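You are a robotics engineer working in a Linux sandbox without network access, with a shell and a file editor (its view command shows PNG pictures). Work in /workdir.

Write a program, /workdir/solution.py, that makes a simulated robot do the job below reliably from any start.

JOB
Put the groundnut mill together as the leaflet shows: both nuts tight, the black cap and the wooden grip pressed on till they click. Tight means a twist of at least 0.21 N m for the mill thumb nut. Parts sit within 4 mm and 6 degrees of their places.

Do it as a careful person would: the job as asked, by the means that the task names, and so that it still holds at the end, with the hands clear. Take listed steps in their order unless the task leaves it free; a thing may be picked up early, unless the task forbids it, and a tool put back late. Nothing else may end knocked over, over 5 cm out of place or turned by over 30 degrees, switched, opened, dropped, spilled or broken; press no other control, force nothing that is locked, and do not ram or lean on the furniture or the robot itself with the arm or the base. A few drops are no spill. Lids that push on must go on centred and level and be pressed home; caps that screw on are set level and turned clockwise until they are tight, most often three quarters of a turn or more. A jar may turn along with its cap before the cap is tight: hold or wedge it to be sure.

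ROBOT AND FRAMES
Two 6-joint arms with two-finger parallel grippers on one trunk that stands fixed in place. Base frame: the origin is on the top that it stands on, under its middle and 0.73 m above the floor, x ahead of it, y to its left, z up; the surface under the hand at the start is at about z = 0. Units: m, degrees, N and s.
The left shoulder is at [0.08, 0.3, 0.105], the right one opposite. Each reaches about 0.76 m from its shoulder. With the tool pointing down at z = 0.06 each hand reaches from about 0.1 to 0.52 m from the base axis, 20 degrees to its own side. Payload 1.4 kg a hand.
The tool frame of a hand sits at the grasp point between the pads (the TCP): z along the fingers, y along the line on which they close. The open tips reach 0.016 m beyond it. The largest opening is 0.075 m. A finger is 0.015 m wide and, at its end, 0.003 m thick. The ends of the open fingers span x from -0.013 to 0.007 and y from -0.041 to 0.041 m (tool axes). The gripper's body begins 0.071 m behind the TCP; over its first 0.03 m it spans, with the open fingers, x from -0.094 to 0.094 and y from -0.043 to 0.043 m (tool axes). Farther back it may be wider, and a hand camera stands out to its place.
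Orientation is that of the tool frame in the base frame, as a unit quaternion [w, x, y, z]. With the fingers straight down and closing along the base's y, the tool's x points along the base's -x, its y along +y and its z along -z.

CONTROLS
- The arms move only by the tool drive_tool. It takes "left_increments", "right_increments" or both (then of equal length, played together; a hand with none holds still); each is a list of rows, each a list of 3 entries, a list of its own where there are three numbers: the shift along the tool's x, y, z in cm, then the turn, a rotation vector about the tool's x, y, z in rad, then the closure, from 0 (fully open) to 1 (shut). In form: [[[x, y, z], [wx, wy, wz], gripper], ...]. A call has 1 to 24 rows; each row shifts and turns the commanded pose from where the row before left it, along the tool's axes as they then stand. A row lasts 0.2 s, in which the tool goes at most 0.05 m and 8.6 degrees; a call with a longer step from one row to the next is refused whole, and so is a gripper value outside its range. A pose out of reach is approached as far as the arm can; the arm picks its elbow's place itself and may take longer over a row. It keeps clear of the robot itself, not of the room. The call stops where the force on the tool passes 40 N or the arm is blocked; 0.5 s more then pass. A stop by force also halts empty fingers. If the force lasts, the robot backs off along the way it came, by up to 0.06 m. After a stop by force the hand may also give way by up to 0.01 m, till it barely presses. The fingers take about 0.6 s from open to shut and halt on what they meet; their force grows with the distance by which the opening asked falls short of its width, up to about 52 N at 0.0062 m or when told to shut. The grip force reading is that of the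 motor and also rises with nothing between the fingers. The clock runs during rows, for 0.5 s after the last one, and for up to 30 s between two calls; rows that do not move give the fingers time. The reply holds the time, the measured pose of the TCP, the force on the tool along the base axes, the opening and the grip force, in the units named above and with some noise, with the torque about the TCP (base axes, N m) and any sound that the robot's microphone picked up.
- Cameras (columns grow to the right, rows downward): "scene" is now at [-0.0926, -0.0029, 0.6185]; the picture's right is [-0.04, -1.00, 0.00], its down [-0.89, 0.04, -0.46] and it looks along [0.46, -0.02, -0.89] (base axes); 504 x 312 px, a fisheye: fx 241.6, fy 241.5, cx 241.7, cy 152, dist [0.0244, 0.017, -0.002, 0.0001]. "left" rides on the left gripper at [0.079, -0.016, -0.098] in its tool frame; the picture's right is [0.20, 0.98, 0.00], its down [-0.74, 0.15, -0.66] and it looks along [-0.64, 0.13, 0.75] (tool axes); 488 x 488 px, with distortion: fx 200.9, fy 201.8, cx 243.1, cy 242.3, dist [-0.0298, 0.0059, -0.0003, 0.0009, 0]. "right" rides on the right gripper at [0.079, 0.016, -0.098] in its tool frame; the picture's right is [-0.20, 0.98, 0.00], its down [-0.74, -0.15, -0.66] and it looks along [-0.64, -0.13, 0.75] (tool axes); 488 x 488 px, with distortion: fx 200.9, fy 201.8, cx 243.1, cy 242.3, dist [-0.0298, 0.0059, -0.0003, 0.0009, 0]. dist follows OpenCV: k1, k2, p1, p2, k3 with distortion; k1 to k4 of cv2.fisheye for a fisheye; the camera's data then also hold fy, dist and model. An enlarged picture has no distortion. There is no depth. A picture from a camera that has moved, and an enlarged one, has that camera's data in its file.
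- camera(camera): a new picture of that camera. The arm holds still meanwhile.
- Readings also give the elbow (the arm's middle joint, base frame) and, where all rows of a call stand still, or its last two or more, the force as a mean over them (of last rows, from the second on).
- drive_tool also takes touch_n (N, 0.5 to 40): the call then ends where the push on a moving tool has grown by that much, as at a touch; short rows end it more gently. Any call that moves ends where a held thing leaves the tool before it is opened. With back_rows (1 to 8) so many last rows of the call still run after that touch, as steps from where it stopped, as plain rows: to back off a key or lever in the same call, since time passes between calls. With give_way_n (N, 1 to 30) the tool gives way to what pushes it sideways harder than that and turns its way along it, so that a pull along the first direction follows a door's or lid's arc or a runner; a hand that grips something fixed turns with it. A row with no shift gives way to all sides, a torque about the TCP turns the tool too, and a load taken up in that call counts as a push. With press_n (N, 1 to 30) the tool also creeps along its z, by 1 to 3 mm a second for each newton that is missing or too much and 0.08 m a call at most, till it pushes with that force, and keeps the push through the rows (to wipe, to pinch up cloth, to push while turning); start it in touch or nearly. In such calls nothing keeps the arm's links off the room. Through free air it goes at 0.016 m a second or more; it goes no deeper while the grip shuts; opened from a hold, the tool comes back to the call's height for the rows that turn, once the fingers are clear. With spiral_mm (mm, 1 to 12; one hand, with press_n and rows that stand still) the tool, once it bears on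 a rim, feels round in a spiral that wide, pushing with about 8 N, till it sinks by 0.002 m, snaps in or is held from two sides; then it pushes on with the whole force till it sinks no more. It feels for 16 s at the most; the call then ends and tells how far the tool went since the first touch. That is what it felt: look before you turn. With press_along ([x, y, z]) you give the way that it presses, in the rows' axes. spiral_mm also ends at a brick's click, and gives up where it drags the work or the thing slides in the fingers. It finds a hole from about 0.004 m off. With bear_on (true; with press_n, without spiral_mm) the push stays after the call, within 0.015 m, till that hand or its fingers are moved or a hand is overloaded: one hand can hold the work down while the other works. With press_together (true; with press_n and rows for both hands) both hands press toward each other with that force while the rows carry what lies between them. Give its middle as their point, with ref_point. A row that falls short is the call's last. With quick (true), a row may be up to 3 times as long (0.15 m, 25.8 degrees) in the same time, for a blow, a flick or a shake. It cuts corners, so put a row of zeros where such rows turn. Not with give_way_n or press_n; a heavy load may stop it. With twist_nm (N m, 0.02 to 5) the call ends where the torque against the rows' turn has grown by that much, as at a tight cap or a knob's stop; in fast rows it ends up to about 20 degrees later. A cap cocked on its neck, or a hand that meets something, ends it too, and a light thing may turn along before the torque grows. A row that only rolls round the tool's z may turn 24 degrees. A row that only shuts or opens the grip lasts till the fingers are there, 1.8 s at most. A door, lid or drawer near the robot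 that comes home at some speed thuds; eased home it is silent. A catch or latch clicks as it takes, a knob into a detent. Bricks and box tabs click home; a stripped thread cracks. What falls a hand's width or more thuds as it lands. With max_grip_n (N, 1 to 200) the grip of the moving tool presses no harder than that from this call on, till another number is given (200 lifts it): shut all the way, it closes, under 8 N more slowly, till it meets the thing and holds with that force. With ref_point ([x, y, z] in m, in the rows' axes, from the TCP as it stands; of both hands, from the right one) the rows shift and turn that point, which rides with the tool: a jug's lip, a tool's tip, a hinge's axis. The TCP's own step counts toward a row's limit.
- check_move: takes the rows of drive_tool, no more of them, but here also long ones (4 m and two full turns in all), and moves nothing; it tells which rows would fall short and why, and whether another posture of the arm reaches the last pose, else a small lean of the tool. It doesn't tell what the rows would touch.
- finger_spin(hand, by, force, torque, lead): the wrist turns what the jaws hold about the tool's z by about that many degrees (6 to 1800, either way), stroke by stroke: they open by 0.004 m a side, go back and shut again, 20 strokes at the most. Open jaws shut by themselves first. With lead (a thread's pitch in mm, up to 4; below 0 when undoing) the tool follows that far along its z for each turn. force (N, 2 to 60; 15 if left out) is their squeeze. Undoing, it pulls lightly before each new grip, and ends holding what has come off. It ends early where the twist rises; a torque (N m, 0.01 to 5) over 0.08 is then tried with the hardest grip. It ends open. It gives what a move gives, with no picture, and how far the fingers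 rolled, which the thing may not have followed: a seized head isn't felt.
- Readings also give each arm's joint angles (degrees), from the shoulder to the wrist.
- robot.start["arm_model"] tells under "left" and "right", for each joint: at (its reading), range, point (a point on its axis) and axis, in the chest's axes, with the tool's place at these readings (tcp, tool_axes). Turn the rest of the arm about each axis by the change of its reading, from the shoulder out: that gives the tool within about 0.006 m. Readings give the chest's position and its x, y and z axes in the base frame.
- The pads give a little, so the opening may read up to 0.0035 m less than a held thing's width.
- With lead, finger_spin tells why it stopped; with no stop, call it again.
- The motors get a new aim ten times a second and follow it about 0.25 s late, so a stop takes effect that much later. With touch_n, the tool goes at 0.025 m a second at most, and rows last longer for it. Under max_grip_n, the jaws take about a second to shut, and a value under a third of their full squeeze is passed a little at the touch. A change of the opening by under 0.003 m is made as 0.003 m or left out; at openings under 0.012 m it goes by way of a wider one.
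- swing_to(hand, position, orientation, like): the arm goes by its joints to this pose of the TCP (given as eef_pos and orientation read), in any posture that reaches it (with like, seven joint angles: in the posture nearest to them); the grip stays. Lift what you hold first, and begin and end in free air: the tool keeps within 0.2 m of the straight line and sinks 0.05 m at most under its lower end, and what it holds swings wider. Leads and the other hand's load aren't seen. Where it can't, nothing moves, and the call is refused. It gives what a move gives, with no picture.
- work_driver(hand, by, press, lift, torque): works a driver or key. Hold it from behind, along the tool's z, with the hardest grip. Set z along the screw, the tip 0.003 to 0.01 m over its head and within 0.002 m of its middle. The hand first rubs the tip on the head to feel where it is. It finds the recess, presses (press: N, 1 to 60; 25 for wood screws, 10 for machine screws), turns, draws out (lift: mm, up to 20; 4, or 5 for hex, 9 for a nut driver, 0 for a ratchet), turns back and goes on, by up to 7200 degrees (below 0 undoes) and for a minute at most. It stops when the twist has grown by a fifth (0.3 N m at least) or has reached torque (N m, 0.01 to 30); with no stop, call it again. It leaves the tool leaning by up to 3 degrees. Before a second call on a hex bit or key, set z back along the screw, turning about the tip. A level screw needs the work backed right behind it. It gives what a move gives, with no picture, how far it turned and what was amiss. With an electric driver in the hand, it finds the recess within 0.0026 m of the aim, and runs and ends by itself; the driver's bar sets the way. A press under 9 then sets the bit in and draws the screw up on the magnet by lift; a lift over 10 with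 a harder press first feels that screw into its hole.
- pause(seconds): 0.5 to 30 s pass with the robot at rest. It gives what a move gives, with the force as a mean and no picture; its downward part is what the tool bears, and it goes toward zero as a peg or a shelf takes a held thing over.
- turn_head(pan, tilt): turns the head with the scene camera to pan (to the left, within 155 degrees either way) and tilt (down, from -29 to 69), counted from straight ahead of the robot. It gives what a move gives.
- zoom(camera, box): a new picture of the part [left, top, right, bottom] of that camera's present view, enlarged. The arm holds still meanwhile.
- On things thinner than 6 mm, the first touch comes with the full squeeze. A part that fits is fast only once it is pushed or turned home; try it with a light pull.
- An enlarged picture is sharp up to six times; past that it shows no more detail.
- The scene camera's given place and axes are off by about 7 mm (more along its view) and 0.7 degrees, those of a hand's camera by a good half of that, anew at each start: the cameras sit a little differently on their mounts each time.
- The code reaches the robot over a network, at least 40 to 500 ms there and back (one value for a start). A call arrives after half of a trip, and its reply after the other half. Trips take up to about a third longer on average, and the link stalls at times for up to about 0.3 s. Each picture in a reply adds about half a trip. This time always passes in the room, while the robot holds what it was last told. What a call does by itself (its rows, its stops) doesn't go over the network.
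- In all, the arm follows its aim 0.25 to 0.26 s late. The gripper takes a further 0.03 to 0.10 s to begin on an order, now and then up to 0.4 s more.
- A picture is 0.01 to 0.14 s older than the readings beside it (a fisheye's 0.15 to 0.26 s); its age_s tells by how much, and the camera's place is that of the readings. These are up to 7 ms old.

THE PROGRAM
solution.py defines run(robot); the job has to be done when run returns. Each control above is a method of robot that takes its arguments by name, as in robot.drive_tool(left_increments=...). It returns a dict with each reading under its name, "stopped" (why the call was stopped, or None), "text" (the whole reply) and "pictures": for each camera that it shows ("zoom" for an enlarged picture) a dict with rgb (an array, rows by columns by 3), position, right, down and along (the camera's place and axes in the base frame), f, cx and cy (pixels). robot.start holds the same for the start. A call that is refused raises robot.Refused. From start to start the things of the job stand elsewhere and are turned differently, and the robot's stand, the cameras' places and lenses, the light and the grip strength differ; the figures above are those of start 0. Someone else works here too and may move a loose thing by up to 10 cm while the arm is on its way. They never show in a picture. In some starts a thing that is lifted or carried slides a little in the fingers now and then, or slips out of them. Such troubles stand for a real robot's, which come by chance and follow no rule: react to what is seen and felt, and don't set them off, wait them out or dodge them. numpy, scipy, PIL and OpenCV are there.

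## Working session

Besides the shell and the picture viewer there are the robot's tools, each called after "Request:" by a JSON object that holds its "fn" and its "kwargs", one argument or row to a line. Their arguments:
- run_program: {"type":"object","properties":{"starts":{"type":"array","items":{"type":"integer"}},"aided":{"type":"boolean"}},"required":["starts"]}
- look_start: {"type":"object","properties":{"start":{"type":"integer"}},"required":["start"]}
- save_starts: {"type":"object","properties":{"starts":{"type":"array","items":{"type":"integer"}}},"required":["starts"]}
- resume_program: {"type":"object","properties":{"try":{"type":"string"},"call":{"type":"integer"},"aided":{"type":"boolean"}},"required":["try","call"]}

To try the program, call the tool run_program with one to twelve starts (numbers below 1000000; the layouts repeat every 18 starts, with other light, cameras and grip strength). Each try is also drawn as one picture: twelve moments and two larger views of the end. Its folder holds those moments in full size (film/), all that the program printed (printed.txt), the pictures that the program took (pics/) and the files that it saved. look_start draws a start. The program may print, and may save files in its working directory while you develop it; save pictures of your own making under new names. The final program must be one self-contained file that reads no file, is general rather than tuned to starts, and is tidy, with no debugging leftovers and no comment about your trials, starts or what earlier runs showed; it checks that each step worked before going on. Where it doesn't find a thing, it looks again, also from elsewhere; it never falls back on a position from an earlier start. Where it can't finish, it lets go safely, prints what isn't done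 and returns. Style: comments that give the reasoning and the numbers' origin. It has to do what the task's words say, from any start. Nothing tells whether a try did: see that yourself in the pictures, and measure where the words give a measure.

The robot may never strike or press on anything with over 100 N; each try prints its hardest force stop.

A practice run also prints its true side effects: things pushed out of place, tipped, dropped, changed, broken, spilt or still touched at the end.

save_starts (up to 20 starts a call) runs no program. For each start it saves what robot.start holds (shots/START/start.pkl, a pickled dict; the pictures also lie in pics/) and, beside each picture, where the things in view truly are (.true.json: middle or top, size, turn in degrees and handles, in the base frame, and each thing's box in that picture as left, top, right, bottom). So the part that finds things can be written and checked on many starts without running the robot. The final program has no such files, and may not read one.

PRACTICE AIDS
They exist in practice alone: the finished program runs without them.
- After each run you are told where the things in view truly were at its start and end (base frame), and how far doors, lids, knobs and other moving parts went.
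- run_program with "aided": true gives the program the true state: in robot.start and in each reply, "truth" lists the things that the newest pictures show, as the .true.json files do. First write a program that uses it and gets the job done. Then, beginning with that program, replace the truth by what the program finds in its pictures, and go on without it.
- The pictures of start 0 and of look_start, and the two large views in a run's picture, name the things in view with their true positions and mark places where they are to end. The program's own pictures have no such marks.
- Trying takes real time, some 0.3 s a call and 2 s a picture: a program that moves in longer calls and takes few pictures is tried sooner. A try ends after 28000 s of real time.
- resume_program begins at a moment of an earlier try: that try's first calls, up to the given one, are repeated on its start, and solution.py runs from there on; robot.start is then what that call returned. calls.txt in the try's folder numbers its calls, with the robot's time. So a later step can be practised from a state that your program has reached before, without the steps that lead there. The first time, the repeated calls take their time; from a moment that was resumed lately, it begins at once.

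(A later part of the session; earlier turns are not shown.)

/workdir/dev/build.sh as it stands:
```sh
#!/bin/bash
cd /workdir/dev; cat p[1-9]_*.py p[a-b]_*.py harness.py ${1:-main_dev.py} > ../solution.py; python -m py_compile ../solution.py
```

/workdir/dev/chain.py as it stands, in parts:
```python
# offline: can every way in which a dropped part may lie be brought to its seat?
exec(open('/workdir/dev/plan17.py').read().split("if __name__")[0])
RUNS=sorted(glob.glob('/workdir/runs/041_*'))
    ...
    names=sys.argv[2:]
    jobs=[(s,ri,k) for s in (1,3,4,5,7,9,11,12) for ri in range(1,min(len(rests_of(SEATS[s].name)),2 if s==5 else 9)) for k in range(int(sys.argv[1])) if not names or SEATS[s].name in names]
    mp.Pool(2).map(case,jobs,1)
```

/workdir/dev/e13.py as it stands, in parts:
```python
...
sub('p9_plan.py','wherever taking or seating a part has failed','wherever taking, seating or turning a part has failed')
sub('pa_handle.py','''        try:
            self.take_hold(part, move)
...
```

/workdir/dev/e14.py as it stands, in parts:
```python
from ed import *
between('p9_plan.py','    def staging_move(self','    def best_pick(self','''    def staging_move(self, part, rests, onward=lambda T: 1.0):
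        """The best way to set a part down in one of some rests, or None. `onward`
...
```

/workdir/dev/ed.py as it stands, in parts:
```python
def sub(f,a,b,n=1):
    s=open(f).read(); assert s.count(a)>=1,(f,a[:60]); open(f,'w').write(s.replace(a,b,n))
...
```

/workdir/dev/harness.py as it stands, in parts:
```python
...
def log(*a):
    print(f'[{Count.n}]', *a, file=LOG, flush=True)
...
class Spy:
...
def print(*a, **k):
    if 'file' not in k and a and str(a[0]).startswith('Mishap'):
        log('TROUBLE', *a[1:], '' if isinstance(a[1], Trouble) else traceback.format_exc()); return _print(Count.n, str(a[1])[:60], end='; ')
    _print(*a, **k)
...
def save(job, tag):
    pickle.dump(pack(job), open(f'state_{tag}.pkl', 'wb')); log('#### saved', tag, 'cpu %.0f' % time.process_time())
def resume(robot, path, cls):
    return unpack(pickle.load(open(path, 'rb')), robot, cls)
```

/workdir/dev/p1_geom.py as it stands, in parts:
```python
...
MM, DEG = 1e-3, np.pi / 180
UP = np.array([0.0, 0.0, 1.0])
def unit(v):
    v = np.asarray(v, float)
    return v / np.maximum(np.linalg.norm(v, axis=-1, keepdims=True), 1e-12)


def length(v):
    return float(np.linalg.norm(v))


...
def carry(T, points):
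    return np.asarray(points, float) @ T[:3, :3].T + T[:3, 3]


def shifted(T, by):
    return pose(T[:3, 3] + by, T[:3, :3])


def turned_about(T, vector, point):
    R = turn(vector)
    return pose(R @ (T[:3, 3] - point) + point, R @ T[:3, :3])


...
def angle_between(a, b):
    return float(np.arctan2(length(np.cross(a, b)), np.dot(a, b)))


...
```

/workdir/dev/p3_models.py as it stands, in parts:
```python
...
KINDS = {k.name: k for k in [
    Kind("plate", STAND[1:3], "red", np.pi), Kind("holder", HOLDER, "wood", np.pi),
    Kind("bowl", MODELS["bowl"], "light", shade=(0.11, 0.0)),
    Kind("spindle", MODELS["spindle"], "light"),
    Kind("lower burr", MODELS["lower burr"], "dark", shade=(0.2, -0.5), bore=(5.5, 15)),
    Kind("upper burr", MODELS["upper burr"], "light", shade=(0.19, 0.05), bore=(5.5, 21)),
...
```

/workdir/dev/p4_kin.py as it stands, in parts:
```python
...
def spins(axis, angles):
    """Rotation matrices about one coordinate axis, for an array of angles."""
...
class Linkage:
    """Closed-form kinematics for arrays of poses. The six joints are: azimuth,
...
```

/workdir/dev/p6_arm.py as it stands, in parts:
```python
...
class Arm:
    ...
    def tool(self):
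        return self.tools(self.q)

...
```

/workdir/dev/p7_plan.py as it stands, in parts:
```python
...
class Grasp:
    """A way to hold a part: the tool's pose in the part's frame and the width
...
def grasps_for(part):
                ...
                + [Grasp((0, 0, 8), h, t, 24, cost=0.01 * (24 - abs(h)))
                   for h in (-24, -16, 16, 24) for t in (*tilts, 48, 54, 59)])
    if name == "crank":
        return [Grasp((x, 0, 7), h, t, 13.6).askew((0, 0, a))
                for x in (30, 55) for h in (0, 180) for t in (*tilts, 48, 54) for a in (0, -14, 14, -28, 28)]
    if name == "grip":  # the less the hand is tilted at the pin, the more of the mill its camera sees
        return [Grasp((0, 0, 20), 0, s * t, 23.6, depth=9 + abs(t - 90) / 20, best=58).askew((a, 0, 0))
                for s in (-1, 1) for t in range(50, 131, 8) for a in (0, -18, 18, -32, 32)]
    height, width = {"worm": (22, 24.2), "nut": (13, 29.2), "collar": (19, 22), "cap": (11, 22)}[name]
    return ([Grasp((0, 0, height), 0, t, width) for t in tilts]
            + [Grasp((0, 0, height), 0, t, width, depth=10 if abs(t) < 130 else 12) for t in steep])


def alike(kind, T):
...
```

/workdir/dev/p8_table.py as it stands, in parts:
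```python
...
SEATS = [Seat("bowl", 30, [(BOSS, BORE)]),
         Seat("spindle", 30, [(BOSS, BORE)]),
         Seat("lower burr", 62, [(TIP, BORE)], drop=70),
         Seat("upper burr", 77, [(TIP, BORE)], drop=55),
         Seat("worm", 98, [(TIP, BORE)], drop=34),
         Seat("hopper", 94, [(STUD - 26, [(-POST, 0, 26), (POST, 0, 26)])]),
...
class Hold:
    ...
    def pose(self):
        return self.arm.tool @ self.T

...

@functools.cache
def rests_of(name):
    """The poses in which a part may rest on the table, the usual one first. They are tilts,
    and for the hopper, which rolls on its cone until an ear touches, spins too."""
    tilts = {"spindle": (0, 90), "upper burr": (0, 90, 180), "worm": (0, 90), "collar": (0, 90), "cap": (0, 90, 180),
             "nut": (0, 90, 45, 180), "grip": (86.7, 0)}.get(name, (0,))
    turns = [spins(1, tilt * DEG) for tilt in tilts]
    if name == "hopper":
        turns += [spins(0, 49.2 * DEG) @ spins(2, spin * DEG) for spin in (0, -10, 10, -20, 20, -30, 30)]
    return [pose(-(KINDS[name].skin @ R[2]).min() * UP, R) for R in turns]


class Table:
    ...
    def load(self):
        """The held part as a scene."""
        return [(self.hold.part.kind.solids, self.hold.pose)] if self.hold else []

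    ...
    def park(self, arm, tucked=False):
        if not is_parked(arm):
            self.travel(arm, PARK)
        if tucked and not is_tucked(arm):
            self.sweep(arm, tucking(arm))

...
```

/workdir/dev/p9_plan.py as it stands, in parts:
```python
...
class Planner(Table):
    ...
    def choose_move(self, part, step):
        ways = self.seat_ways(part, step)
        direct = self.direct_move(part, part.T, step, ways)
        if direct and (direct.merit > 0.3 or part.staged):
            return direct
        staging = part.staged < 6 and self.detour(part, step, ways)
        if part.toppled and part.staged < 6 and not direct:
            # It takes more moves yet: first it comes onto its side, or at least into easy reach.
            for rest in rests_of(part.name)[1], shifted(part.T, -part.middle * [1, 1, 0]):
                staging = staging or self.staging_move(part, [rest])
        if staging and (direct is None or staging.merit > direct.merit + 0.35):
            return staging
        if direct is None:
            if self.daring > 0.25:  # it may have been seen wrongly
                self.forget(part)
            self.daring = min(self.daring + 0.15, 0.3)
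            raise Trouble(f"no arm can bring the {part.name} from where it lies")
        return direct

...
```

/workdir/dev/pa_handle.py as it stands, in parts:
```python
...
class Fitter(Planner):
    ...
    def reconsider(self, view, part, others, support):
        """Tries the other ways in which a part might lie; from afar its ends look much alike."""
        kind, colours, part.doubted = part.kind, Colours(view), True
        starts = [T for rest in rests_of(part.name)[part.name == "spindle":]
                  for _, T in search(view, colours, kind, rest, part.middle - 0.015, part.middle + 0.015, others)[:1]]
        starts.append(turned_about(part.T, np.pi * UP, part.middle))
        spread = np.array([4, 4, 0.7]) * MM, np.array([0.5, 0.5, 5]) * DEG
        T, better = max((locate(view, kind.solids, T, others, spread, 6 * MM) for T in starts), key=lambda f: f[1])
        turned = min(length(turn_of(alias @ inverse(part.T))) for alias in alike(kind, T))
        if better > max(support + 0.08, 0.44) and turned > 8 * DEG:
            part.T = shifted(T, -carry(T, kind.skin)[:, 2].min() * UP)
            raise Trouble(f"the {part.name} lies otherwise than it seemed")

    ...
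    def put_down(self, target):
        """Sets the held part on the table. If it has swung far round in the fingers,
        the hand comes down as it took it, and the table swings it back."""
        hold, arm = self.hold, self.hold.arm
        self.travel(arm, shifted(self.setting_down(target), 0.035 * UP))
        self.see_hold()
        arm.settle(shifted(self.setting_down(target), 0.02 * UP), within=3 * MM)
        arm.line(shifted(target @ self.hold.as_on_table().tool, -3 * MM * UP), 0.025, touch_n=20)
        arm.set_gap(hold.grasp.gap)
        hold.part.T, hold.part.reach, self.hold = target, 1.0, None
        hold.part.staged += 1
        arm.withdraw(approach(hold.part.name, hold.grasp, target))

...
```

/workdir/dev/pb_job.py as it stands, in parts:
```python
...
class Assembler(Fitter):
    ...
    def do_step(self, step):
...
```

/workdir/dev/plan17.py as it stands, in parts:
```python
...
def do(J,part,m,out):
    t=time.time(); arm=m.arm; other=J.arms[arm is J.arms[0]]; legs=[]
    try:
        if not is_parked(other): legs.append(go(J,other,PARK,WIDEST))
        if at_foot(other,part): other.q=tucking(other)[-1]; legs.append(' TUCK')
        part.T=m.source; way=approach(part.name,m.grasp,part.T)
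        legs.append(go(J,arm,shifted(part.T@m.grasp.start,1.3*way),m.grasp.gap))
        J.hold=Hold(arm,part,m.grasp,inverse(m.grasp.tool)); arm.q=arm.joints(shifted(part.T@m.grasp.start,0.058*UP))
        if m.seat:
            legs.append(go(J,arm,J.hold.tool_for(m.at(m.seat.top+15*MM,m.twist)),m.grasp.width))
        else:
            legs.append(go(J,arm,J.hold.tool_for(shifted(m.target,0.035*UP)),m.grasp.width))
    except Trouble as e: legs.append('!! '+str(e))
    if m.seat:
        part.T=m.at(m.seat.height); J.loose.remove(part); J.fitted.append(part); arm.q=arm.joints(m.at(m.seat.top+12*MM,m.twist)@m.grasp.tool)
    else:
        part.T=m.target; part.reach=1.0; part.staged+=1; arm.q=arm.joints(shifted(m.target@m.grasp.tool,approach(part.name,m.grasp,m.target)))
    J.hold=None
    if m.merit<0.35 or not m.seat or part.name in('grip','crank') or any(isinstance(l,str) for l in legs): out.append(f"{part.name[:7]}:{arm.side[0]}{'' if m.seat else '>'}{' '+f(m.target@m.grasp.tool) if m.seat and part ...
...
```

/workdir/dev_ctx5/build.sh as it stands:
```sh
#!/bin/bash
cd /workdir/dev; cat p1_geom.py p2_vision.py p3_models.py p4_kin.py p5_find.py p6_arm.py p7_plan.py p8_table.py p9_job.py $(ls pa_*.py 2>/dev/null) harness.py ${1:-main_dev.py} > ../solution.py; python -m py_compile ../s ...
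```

```bash
cd /workdir/dev; grep -n "^def unit" -A4 p1_geom.py; cat > e15.py <<'E'
from ed import *
sub('p8_table.py','''@functools.cache
def rests_of(name):''','''def on_table(name, T):
    """The pose T, raised or lowered until the part just touches the table."""
    return shifted(T, -carry(T, KINDS[name].skin)[:, 2].min() * UP)


def settled(name, T):
    """The pose into which a part tips when it is let go at T."""
    tip = min((np.arccos(rest[2, 2]) - angle_between(T[:3, 2], UP) for rest in rests_of(name)), key=abs)
    return on_table(name, turned_about(T, tip * unit(np.cross(UP, T[:3, 2])), carry(T, KINDS[name].middle)))


@functools.cache
def rests_of(name):''')
sub('p8_table.py','    return [pose(-(KINDS[name].skin @ R[2]).min() * UP, R) for R in turns]','    return [on_table(name, pose(axes=R)) for R in turns]')
sub('pa_handle.py','part.T = shifted(T, -carry(T, kind.skin)[:, 2].min() * UP)','part.T = on_table(part.name, T)')
sub('pa_handle.py','hold.part.T, hold.part.reach, self.hold = target, 1.0, None','hold.part.T, hold.part.reach, self.hold = settled(hold.part.name, target), 1.0, None')
sub('p9_plan.py','''            # It takes more moves yet: first it comes onto its side, or at least into easy reach.
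            for rest in rests_of(part.name)[1], shifted(part.T, -part.middle * [1, 1, 0]):
''','''            # It takes more moves yet: first it comes onto its side, or at least into easy reach.
            # Close over the table a hand can swing through only 80 degrees; the part tips the last 10.
            for rest in [on_table(part.name, pose(axes=spins(1, 100 * DEG)))] * bool(part.T[2, 2] < -0.9) + [part.T]:
''')
sub('p7_plan.py','''    height, width = {"worm": (22, 24.2), "nut": (13, 29.2), "collar": (19, 22), "cap": (11, 22)}[name]
    return ([Grasp((0, 0, height), 0, t, width) for t in tilts]
            + [Grasp((0, 0, height), 0, t, width, depth=10 if abs(t) < 130 else 12) for t in steep])''',
'''    height, width = {"worm": (22, 24.2), "nut": (13, 29.2), "collar": (19, 22), "cap": (11, 22)}[name]
    upturned = 10.5 if name == "nut" else height
    return ([Grasp((0, 0, height), 0, t, width) for t in tilts]
            + [Grasp((0, 0, height), 0, t, width, depth=10) for t in steep if abs(t) < 130]
            + [Grasp((0, 0, upturned), 0, t, width, depth=12) for t in steep if abs(t) > 130])''')
sub('plan17.py','part.T=m.target; part.reach','part.T=settled(part.name,m.target); part.reach')
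sub('chain.py','for k in range(int(sys.argv[1])) if not names or SEATS[s].name in names]','for k in range(int(sys.argv[1])) if (not names or SEATS[s].name in names) and (not os.environ.get("UP") or rests_of(SEATS[s].name)[ri][2,2]<-0.9)]')
E
python e15.py; ./build.sh; UP=1 timeout 570 python chain.py 3 nut cap "upper burr"
```

```text
19:def unit(v):
20-    v = np.asarray(v, float)
21-    return v / np.maximum(np.linalg.norm(v, axis=-1, keepdims=True), 1e-12)
22-
23-
upper burr 180 0 50 [293. -70.] gap 7 cpu 26 l-0.13>90 r0.61>90 l0.43
upper burr 180 1 47 [ 216. -306.] gap 26 cpu 50 l0.36>100 l0.35>90 r0.70
nut 180 0 48 [ 600. -195.] gap 39 cpu 26 r0.09>100 r0.38>90 r0.25
upper burr 180 2 36 [ 168. -195.] gap 78 cpu 58 l0.37>100 r0.77>90 r0.55
nut 180 1 48 [ 632. -196.] gap 28 cpu 25 r0.39>100 l0.46>90 l0.30
nut 180 2 43 [ 617. -214.] gap 37 cpu 28 r0.44>100 r0.69>90 r0.72
cap 180 0 26 [ 306. -242.] gap 53 cpu 26 l0.51>100 r0.68>90 r0.66
cap 180 1 36 [ 275. -145.] gap 54 cpu 41 l0.50>100 r0.38>90 r0.23
cap 180 2 21 [ 342. -228.] gap 15 cpu 31 l0.49>100 r0.65>90 r0.61
```

```bash
cd /workdir/dev; cat > main_x.py <<'E'
import glob
def run(robot):
    robot = Spy(robot)
    try:
        # the saved state whose call has this time
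        now = robot.start['time_s']; found = []
        for d in sorted(glob.glob('/workdir/runs/04[1-9]_*') + glob.glob('/workdir/runs/05*')):
            if not os.path.exists(d + '/calls.txt') or not os.path.exists(d + '/log.txt'): continue
            times = {int(l.split()[0]): float(l.split()[1]) for l in open(d + '/calls.txt') if l.split()[0].isdigit()}
            for l in open(d + '/log.txt'):
                if '#### saved' in l:
                    n = int(l[1:l.index(']')])
                    if n in times and abs(times[n] - now) < 3:
                        S = pickle.load(open(f"{d}/state_{l.split()[3]}.pkl", 'rb')); k = Linkage.__new__(Linkage); k.__dict__.update(S['links'][0])
                        err = sum(length(Linkage.tool(type('L', (Linkage,), {'__init__': lambda s, d: s.__dict__.update(d)})(L), a['q'])[:3, 3] - robot.start[a['side'] + '_eef_pos']) for L, a in zip(S['links'], S['arms']))
                        found.append((err, f"{d}/state_{l.split()[3]}.pkl"))
        path = min(found)[1]; print(path[14:], end=' ')
        job = resume(robot, path, Assembler)
        for step in range(len(job.fitted), int(os.environ.get('LAST', 13))):
            job.do_step(step); save(job, step + 1)
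        for arm in job.arms: job.park(arm)
        print('DONE')
    except Exception:
        log(traceback.format_exc()); print('FAILED', traceback.format_exc()[-300:])
E
./build.sh main_x.py; grep "#### saved" ../runs/041_start53/log.txt ../runs/041_start34/log.txt ../runs/041_start50/log.txt; head -3 ../runs/041_start53/calls.txt
```

```text
../runs/041_start53/log.txt:[47] #### saved 1 cpu 29
../runs/041_start53/log.txt:[86] #### saved 2 cpu 37
../runs/041_start53/log.txt:[123] #### saved 3 cpu 45
../runs/041_start53/log.txt:[157] #### saved 4 cpu 54
../runs/041_start53/log.txt:[203] #### saved 5 cpu 62
../runs/041_start53/log.txt:[235] #### saved 6 cpu 74
../runs/041_start53/log.txt:[274] #### saved 7 cpu 83
../runs/041_start53/log.txt:[401] #### saved 8 cpu 107
../runs/041_start34/log.txt:[50] #### saved 1 cpu 76
../runs/041_start34/log.txt:[84] #### saved 2 cpu 83
../runs/041_start34/log.txt:[123] #### saved 3 cpu 92
../runs/041_start34/log.txt:[166] #### saved 4 cpu 105
../runs/041_start34/log.txt:[239] #### saved 5 cpu 118
../runs/041_start34/log.txt:[289] #### saved 6 cpu 133
../runs/041_start34/log.txt:[341] #### saved 7 cpu 148
../runs/041_start34/log.txt:[527] #### saved 8 cpu 171
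../runs/041_start34/log.txt:[663] #### saved 9 cpu 195
../runs/041_start34/log.txt:[699] #### saved 10 cpu 204
../runs/041_start34/log.txt:[757] #### saved 11 cpu 223
../runs/041_start34/log.txt:[891] #### saved 12 cpu 258
../runs/041_start50/log.txt:[51] #### saved 1 cpu 37
../runs/041_start50/log.txt:[88] #### saved 2 cpu 48
../runs/041_start50/log.txt:[152] #### saved 3 cpu 65
../runs/041_start50/log.txt:[187] #### saved 4 cpu 78
../runs/041_start50/log.txt:[228] #### saved 5 cpu 85
../runs/041_start50/log.txt:[285] #### saved 6 cpu 97
../runs/041_start50/log.txt:[362] #### saved 7 cpu 117
../runs/041_start50/log.txt:[465] #### saved 8 cpu 130
../runs/041_start50/log.txt:[554] #### saved 9 cpu 146
../runs/041_start50/log.txt:[592] #### saved 10 cpu 154
../runs/041_start50/log.txt:[624] #### saved 11 cpu 166
../runs/041_start50/log.txt:[659] #### saved 12 cpu 172
1 3.5 s drive_tool
2 7.1 s drive_tool
3 7.3 s zoom
```

Request:
{"fn": "resume_program", "kwargs": {
  "try": "041_start53",
  "call": 401,
  "aided": true
}}

```text
start 53: the program ran to its end; ended at 1985 s after 585 calls; force stops 0; side effects: none; picture: runs/042_start53/film.png
truly, at the start (base frame, m): paste bowl middle [0.494, 0.271, 0.017], turned 113.0 degrees; mill spindle middle [0.51, -0.102, 0.1], turned -76.0 degrees; lower burr middle [0.382, -0.225, 0.008], turned -170.0 degrees; upper burr middle [0.285, -0.242, 0.011], turned -104.0 degrees; feed worm middle [0.177, -0.156, 0.017], turned 44.0 degrees; mill hopper middle [0.296, 0.298, 0.026], turned -133.0 degrees; bridge bar middle [0.195, 0.018, 0.007], turned -137.0 degrees; spacer collar middle [0.301, -0.029, 0.015], turned -42.0 degrees; mill crank middle [0.535, 0.105, 0.021], turned -79.0 degrees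; mill thumb nut middle [0.279, -0.101, 0.01], turned -102.0 degrees; mill thumb nut middle [0.534, -0.201, 0.01], turned -133.0 degrees; spindle cap middle [0.406, -0.115, 0.01], turned -178.0 degrees; crank grip middle [0.243, -0.155, 0.014], turned 172.0 degrees; little burner cap middle [0.475, -0.335, 0.008], turned -90.0 degrees; square pan support middle [0.32, -0.385, 0.023], turned -90.0 degrees; burner crown middle [0.475, -0.43, 0.011], turned -90.0 degrees
truly, at the end (base frame, m): paste bowl middle [0.406, 0.071, 0.047], turned 93.0 degrees; lower burr middle [0.406, 0.07, 0.07], turned -119.0 degrees; upper burr middle [0.405, 0.07, 0.088], turned -54.0 degrees; feed worm middle [0.405, 0.069, 0.115], turned 53.0 degrees; mill hopper middle [0.406, 0.071, 0.12], turned 90.0 degrees; bridge bar middle [0.406, 0.069, 0.153], turned -90.0 degrees; spacer collar middle [0.406, 0.069, 0.175], turned -60.0 degrees; mill crank middle [0.408, 0.022, 0.209], turned -88.0 degrees; mill thumb nut middle [0.405, 0.142, 0.169], turned -111.0 degrees; mill thumb nut middle [0.405, -0.002, 0.169], turned -169.0 degrees; spindle cap middle [0.406, 0.068, 0.216], turned -165.0 degrees; crank grip middle [0.409, -0.026, 0.229], turned -173.0 degrees
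041_start53/state_8.pkl 629 the crank has slipped out of the fingers; 878 the grip does not go on; DONE
```

```bash
cd /workdir/dev; W=220 ./lg 042_start53 0 9999 "   sag|  drive|learn|get_bearings|see_lean|second_eye|travel|see_peg|PEG|OBS|see_hold|sight|reconsider|see_handle|TRUTH" | head -70
```

```text
[408] SURVEY [409.88 74.29] [('holder', [516, -97]), ('crank', [541, 110]), ('grip', [248, -151]), ('collar', [306, -25]), ('cap', [412, -110]), ('nut', [534, -244])]
[408] === TAKE nut right merit 0.43 at [ 534.22 -244.48 9.5 ] head 0 tilt 47 -> head -180 tilt 33 pt [ 0. 0. 10.5] twist 0 skew 0 [250.64 50. ]
[429] === TAKE nut left merit 0.45 at [260. 50. 14.58] head -0 tilt 12 -> head -120 tilt 12 pt [ 0. 0. 13.] twist 0 skew 0 [264.75 58.23]
[452] === TAKE nut left merit 0.30 at [260. 50. 14.7] head -120 tilt 33 -> head -30 tilt 58 pt [ 0. 0. 13.] twist 0 skew 0 SEAT
[483] LOWERED True -0.8
[487] RISE nut 7.1 sup 0.76 TRUE [405, 142, 169] yaw -112 tilt 0 [405, -2, 177] yaw -149 tilt 0
[487] SWIVEL left 77 30
[489] RISE nut 7.0 sup 0.76 TRUE [405, 142, 169] yaw -112 tilt 0 [405, -2, 177] yaw -149 tilt 0
[581] RISE nut -0.5 sup 0.75 TRUE [405, 142, 169] yaw -111 tilt 0 [405, -2, 169] yaw -169 tilt 0
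[581] #### saved 9 cpu 62
[581] === TAKE collar left merit 0.54 at [306.39 -25.25 14.99] head -50 tilt 34 -> head -40 tilt 34 pt [ 0. 0. 19.] twist 0 skew 0 SEAT
[613] LOWERED True -0.7
[617] RISE collar 0.7 sup 0.70 TRUE [405, 70, 175] yaw -51 tilt 0
[618] HEX 10 [406, 70, 124] yaw -49 tilt 0
[618] #### saved 10 cpu 73
[618] === TAKE crank left merit 0.80 at [540.67 109.91 20.45] head -79 tilt 39 -> head -50 tilt 39 pt [55. 0. 7.] twist 0 skew 0 SEAT
[629] TROUBLE the crank has slipped out of the fingers 
[637] SURVEY [409.88 74.29] [('holder', [516, -97]), ('grip', [248, -151]), ('cap', [412, -110])]
[641] === TAKE crank left merit 0.80 at [532.65 109.04 20.53] head -84 tilt 39 -> head -50 tilt 39 pt [55. 0. 7.] twist 0 skew 0 SEAT
[670] LOWERED True -0.3
[675] RISE crank 1.9 sup 0.41 TRUE [436, 33, 207] yaw -50 tilt 5
[675] #### saved 11 cpu 98
[675] === TAKE cap left merit 0.74 at [ 411.59 -110.48 10. ] head -50 tilt 39 -> head 10 tilt 39 pt [ 0. 0. 11.] twist 0 skew 0 SEAT
[702] LOWERED True -0.1
[710] RISE cap 1.6 sup 0.70 TRUE [407, 69, 216] yaw -129 tilt 1
[710] #### saved 12 cpu 106
[713] HANDLE [-114.79 -29.98 118.03] [-1.4 3.68 40.25] [436, 33, 209] yaw -50 tilt 3
[713] FORK left 11 astray 39 head -75 tilt 54
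[746] HANDLE [-86.99 -76.22 94.95] [ 0.02 2.6 -0.1 ] [407, 23, 209] yaw -90 tilt 3
[746] === TAKE grip right merit 0.73 at [ 247.87 -150.74 13.38] head -8 tilt 13 -> head -20 tilt 74 pt [ 0. 0. 20.] twist 0 skew 0 SEAT
[878] TROUBLE the grip does not go on 
[907] LOWERED True -4.2
[912] HANDLE [-23.52 -72.34 66.7 ] [0.94 5.69 8.82] [413, 22, 207] yaw -81 tilt 5
[914] RISE grip 0.0 sup 0.85 TRUE [420, -26, 226] yaw -170 tilt 5
[917] HANDLE [-19.99 -74.77 59.21] [1.35 5.78 9.03] [413, 22, 207] yaw -81 tilt 5
[922] HANDLE [ 2.67 1.39 66.49] [-0.34 5.38 8.88] [413, 22, 207] yaw -81 tilt 5
[926] HANDLE [-0.84 -0.04 51.83] [-0.32 5.49 8.83] [413, 22, 207] yaw -81 tilt 5
[929] HANDLE [ 0.95 0.36 38.24] [-0.33 5.67 8.78] [413, 22, 207] yaw -81 tilt 5
[932] HANDLE [ 1.77 -0.48 28.01] [-0.18 5.54 8.82] [413, 22, 207] yaw -81 tilt 5
[935] HANDLE [ 0.38 -0.46 19.1 ] [-0.31 5.52 8.68] [413, 22, 207] yaw -81 tilt 5
[938] HANDLE [ 1.34 -0.74 10.32] [-0.45 5.56 8.63] [413, 22, 207] yaw -81 tilt 5
[942] HANDLE [ 0.19 -0.74 9.63] [-0.26 5.19 8.56] [414, 22, 207] yaw -81 tilt 5
[945] HANDLE [ 0.09 -0.75 9.74] [-0.18 5.17 3.1 ] [408, 21, 207] yaw -87 tilt 5
[948] HANDLE [ 0.03 -0.65 9.87] [-0.18 5.26 -0.09] [405, 21, 207] yaw -90 tilt 5
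[955] HANDLE [-13.66 -67.7 66.28] [0.91 5.6 0.07] [406, 21, 207] yaw -90 tilt 5
[955] === TAKE cap left merit 0.41 at [409.88 74.29 214.5 ] head -10 tilt 39 -> head -10 tilt 39 pt [ 0. 0. 11.] twist 0 skew 0 SEAT
[974] LOWERED True 0.5
[985] HANDLE [-88.68 -72.88 97.4 ] [0.59 2.46 1.1 ] [408, 22, 209] yaw -88 tilt 3
[985] #### saved 13 cpu 332
```

```bash
cd /workdir/dev; W=200 ./lg 042_start53 746 910 "   sag|  drive|learn|see_lean|travel|sight|reconsider|see_handle|TRUTH" | grep -E "OBS|PEG|TROUBLE|get_bear|second|see_peg|heard" | head -90; grep -n "heard" ../runs/042_start53/log.txt | cut -c1-220 | tail
```

```text
[767] get_bearings stand sup 0.55 d [ 3.16 -4.7 2.34] r [ 1.06 -0.25 2.48]
[767] get_bearings stand sup 0.60 d [ 0.43 -0.06 -0.2 ] r [-0.17 -0.17 -0.3 ]
[767] OBS grip [ -4.65 -87.04 243. ] lean [-0.45 -0.34] yaw -21.6 TRUE [403, -20, 271] yaw 169 tilt 1
[770] get_bearings stand sup 0.56 d [ 1.49 -0.76 -0.61] r [ 0.55 0.67 -0.44]
[771] second_eye stand sup 0.68 d [-0.11 -0.12 0.71] r [ 0.05 0.09 -0.05]
[771] see_peg crank sup 0.54 d [ 0.59 -0.34 -0.44] r [-0.17 -0.34 2.15]
[771] see_peg crank sup 0.52 d [ 0.64 -0.44 -0.32] r [-0.18 -0.14 2.26]
[771] PEG [ 3.97 -1.91 -3.54] TRUE [406, 70, 124] yaw -91 tilt 1
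[771] OBS grip [ -4.26 -91.17 239.98] lean [-0.59 0.69] yaw -19.0 TRUE [409, -26, 264] yaw 171 tilt 1
[776] get_bearings stand sup 0.61 d [-4.98 2.43 2.93] r [-0.2 -0.57 0.29]
[776] get_bearings stand sup 0.61 d [-0.13 -0.04 -0.01] r [ 0.01 -0.13 0.1 ]
[777] second_eye stand sup 0.68 d [-0.07 -0.13 0.66] r [ 0.05 0.08 -0.05]
[777] see_peg crank sup 0.54 d [ 0.85 -1.01 -0.42] r [-0.2 -0.13 2.69]
[777] see_peg crank sup 0.54 d [ 0.85 -1.02 -0.42] r [-0.19 -0.12 2.7 ]
[777] PEG [ 5.26 -2.52 -3.5 ] TRUE [406, 70, 124] yaw -91 tilt 1
[777] OBS grip [ -0.62 -94.29 234.27] lean [ 0.89 -0.44] yaw -20.2 TRUE [413, -30, 259] yaw 171 tilt 2
[779] get_bearings stand sup 0.49 d [-3.94 0.16 0.92] r [ 1.65 -0.94 1.68]
[779] get_bearings stand sup 0.49 d [-0.06 0.1 -0.01] r [ 0.01 -0.06 0.11]
[780] get_bearings stand sup 0.53 d [-5.86 3.44 3.61] r [ 1.87 -0.87 2.89]
[780] get_bearings stand sup 0.53 d [ 0.02 -0.07 -0.03] r [ 0.02 -0.05 0.11]
[781] second_eye stand sup 0.68 d [-0.08 -0.12 0.7 ] r [ 0.05 0.09 -0.05]
[781] see_peg crank sup 0.52 d [ 0.89 -0.61 -0.14] r [ 0.61 -0.18 2.25]
[781] see_peg crank sup 0.52 d [ 0.81 -0.54 -0.05] r [ 0.69 -0.06 2.25]
[781] PEG [ 4.54 -2.65 -4.61] TRUE [406, 69, 124] yaw -88 tilt 1
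[781] OBS grip [ -2.57 -92.66 230.58] lean [2.29 2.94] yaw -23.6 TRUE [414, -30, 251] yaw 170 tilt 2
[783] get_bearings stand sup 0.53 d [-5.62 3. 5.85] r [-0.21 -0.49 0.72]
[783] get_bearings stand sup 0.53 d [-0.14 -0.05 -0.01] r [ 0.01 -0.14 0.17]
[784] second_eye stand sup 0.68 d [-0.07 -0.12 0.69] r [ 0.05 0.09 -0.05]
[784] see_peg crank sup 0.51 d [ 0.6 0.22 -0.34] r [0.88 0.06 1.33]
[784] see_peg crank sup 0.51 d [ 0.62 0.21 -0.3 ] r [0.86 0.15 1.35]
[784] PEG [ 2.98 -2.05 -5.15] TRUE [406, 69, 124] yaw -88 tilt 1
[784] OBS grip [ -1.71 -93.98 234.66] lean [3.38 2.01] yaw -24.3 TRUE [413, -30, 255] yaw 170 tilt 2
[788] get_bearings stand sup 0.54 d [-1.06 1.78 5.66] r [-0.46 0.32 0.92]
[788] get_bearings stand sup 0.53 d [ 0.3 -0.05 0.05] r [-0.03 0.09 0.31]
[789] second_eye stand sup 0.67 d [-0.08 -0.12 0.74] r [ 0.04 0.08 -0.04]
[789] see_peg crank sup 0.60 d [ 0.56 -1.07 -0.03] r [ 1.35 -0.23 2.81]
[789] see_peg crank sup 0.60 d [ 0.53 -0.97 -0.01] r [ 1.36 -0.24 2.75]
[789] PEG [ 5. -3.45 -5.69] TRUE [406, 69, 124] yaw -88 tilt 1
[789] OBS grip [ -3.84 -92.26 234.23] lean [-0.56 -0.09] yaw -20.7 TRUE [412, -31, 255] yaw 175 tilt 2
[794] get_bearings stand sup 0.55 d [-3.79 4.02 5.85] r [0.04 0.41 0.19]
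[794] get_bearings stand sup 0.55 d [0.11 0.04 0.04] r [-0.03 0.08 0.02]
[795] second_eye stand sup 0.65 d [-0.08 -0.13 0.77] r [ 0.04 0.07 -0.03]
[795] see_peg crank sup 0.59 d [ 0.57 -0.73 0.02] r [1.32 0. 2.45]
[795] see_peg crank sup 0.57 d [ 0.58 -0.72 -0.04] r [ 1.23 -0.01 2.43]
[795] PEG [ 4.69 -3.2 -5.6 ] TRUE [406, 69, 124] yaw -88 tilt 1
[795] OBS grip [ -0.2 -94.37 235.02] lean [-0.48 -0.16] yaw -19.6 TRUE [417, -32, 256] yaw 177 tilt 2
[797] get_bearings stand sup 0.55 d [-5.67 4.28 4.57] r [-0.31 -0.95 -0.42]
[797] get_bearings stand sup 0.54 d [-0.34 0.02 -0.03] r [ 0.02 -0.19 -0.12]
[798] second_eye stand sup 0.66 d [-0.1 -0.12 0.78] r [ 0.04 0.07 -0.03]
[798] see_peg crank sup 0.59 d [ 0.61 -0.69 -0.06] r [1.35 0.42 2.3 ]
[798] see_peg crank sup 0.58 d [ 0.58 -0.59 -0.03] r [1.39 0.38 2.24]
[798] PEG [ 4.74 -3.19 -5.75] TRUE [406, 69, 124] yaw -88 tilt 1
[798] OBS grip [ 1.32 -94.12 229.8 ] lean [0.57 0.45] yaw -19.0 TRUE [418, -31, 251] yaw 177 tilt 1
[800] get_bearings stand sup 0.53 d [-3.8 2.38 4.71] r [ 0.61 -0.08 0.35]
[800] get_bearings stand sup 0.53 d [-0.05 -0.02 0.01] r [-0.01 -0.08 0.11]
[801] second_eye stand sup 0.66 d [-0.04 -0.13 0.74] r [ 0.04 0.07 -0.03]
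[801] see_peg crank sup 0.59 d [ 0.54 -1.18 -0.13] r [1.28 0.35 2.69]
[801] see_peg crank sup 0.59 d [ 0.55 -1.18 -0.12] r [1.3 0.37 2.68]
[801] PEG [ 5.29 -3.61 -5.7 ] TRUE [406, 69, 124] yaw -88 tilt 1
[801] OBS grip [ 0.79 -93.78 229.86] lean [0.54 1.13] yaw -19.8 TRUE [419, -32, 250] yaw 176 tilt 1
[803] get_bearings stand sup 0.55 d [-5.02 3.71 7.69] r [-0.19 1.28 0.64]
[803] get_bearings stand sup 0.55 d [0.16 0.02 0.04] r [-0.02 0.15 0.06]
[804] second_eye stand sup 0.66 d [-0.11 -0.12 0.81] r [ 0.04 0.07 -0.03]
[804] see_peg crank sup 0.60 d [ 0.64 -0.84 -0.04] r [1.32 0.15 2.44]
[804] see_peg crank sup 0.60 d [ 0.64 -0.86 -0.05] r [1.3 0.17 2.45]
[804] PEG [ 4.87 -3.32 -5.64] TRUE [406, 69, 124] yaw -87 tilt 1
[804] OBS grip [ 0.48 -93.87 236.94] lean [-1.14 -0.42] yaw -20.3 TRUE [418, -32, 258] yaw 176 tilt 2
[807] get_bearings stand sup 0.54 d [-3.04 2.29 4.81] r [-0.03 0.17 0.05]
[807] get_bearings stand sup 0.54 d [0.04 0.04 0.05] r [-0.04 0.06 -0.02]
[808] second_eye stand sup 0.65 d [-0.05 -0.13 0.8 ] r [ 0.04 0.07 -0.03]
[808] see_peg crank sup 0.59 d [ 0.54 -0.96 -0.03] r [1.38 0.18 2.59]
[808] see_peg crank sup 0.55 d [ 0.55 -0.85 0.01] r [1.5 0.01 2.53]
[808] PEG [ 5.01 -3.45 -5.75] TRUE [406, 69, 124] yaw -87 tilt 1
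[808] OBS grip [ 0.97 -93.11 235.47] lean [-0.02 -0.35] yaw -19.7 TRUE [420, -31, 256] yaw 177 tilt 2
[813] get_bearings stand sup 0.54 d [-5.45 4.56 6.38] r [-0.12 -0.16 -0.24]
[813] get_bearings stand sup 0.54 d [-0.2 0.06 0.04] r [-0.02 -0.03 -0.16]
[814] second_eye stand sup 0.65 d [-0.07 -0.13 0.78] r [ 0.04 0.07 -0.03]
[814] see_peg crank sup 0.58 d [ 0.56 -0.53 0.13] r [ 1.31 -0.21 2.44]
[814] see_peg crank sup 0.58 d [ 0.6 -0.71 0.17] r [ 1.47 -0.18 2.55]
[814] PEG [ 4.77 -3.27 -5.69] TRUE [406, 69, 124] yaw -87 tilt 1
[814] OBS grip [ 4.01 -95.13 231.73] lean [-0.43 -0.04] yaw -19.2 TRUE [422, -32, 253] yaw 177 tilt 2
[817] get_bearings stand sup 0.55 d [-5.66 4.32 5.64] r [0.06 0.11 0.48]
[817] get_bearings stand sup 0.55 d [-0.16 -0.02 -0. ] r [ 0.02 -0.09 -0. ]
[818] second_eye stand sup 0.64 d [-0.1 -0.12 0.82] r [ 0.04 0.07 -0.03]
[818] see_peg crank sup 0.59 d [ 0.43 -0.96 0.09] r [1.34 0.16 2.68]
[818] see_peg crank sup 0.59 d [ 0.44 -0.98 0.07] r [1.31 0.17 2.68]
[818] PEG [ 5.05 -3.43 -5.54] TRUE [406, 69, 124] yaw -87 tilt 1
[818] OBS grip [ 3.05 -94.97 234.07] lean [-0.02 -0.56] yaw -19.5 TRUE [422, -33, 255] yaw 177 tilt 2
[820] get_bearings stand sup 0.53 d [-4.75 3.72 4.73] r [-0.31 -0.03 0.04]
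[820] get_bearings stand sup 0.53 d [-0.08 0.01 0.01] r [ 0.01 0.02 -0.07]
756:[705]    drive l 3  [404.1  70.3 218.9] F [-3  1 22] M [0.12 0.08 0.06] o 20.8 g 52  heard: snap
938:[778]    drive r 4  [411.7 -30.2 248.9] F [-1  0  3] M [ 0.03 -0.04  0.01] o 26.6 g 51  heard: pop
1433:[940]    drive r 1  [435.2 -29.3 211.6] F [-5 -3  0] M [ 0.02 -0.07 -0.03] o 70.5 g 52  heard: snap
1540:[979]    drive l 3  [402.6  72.4 210.2] F [-1 -1 26] M [ 0.2  -0.19  0.1 ] o 20.6 g 51  heard: snap
```

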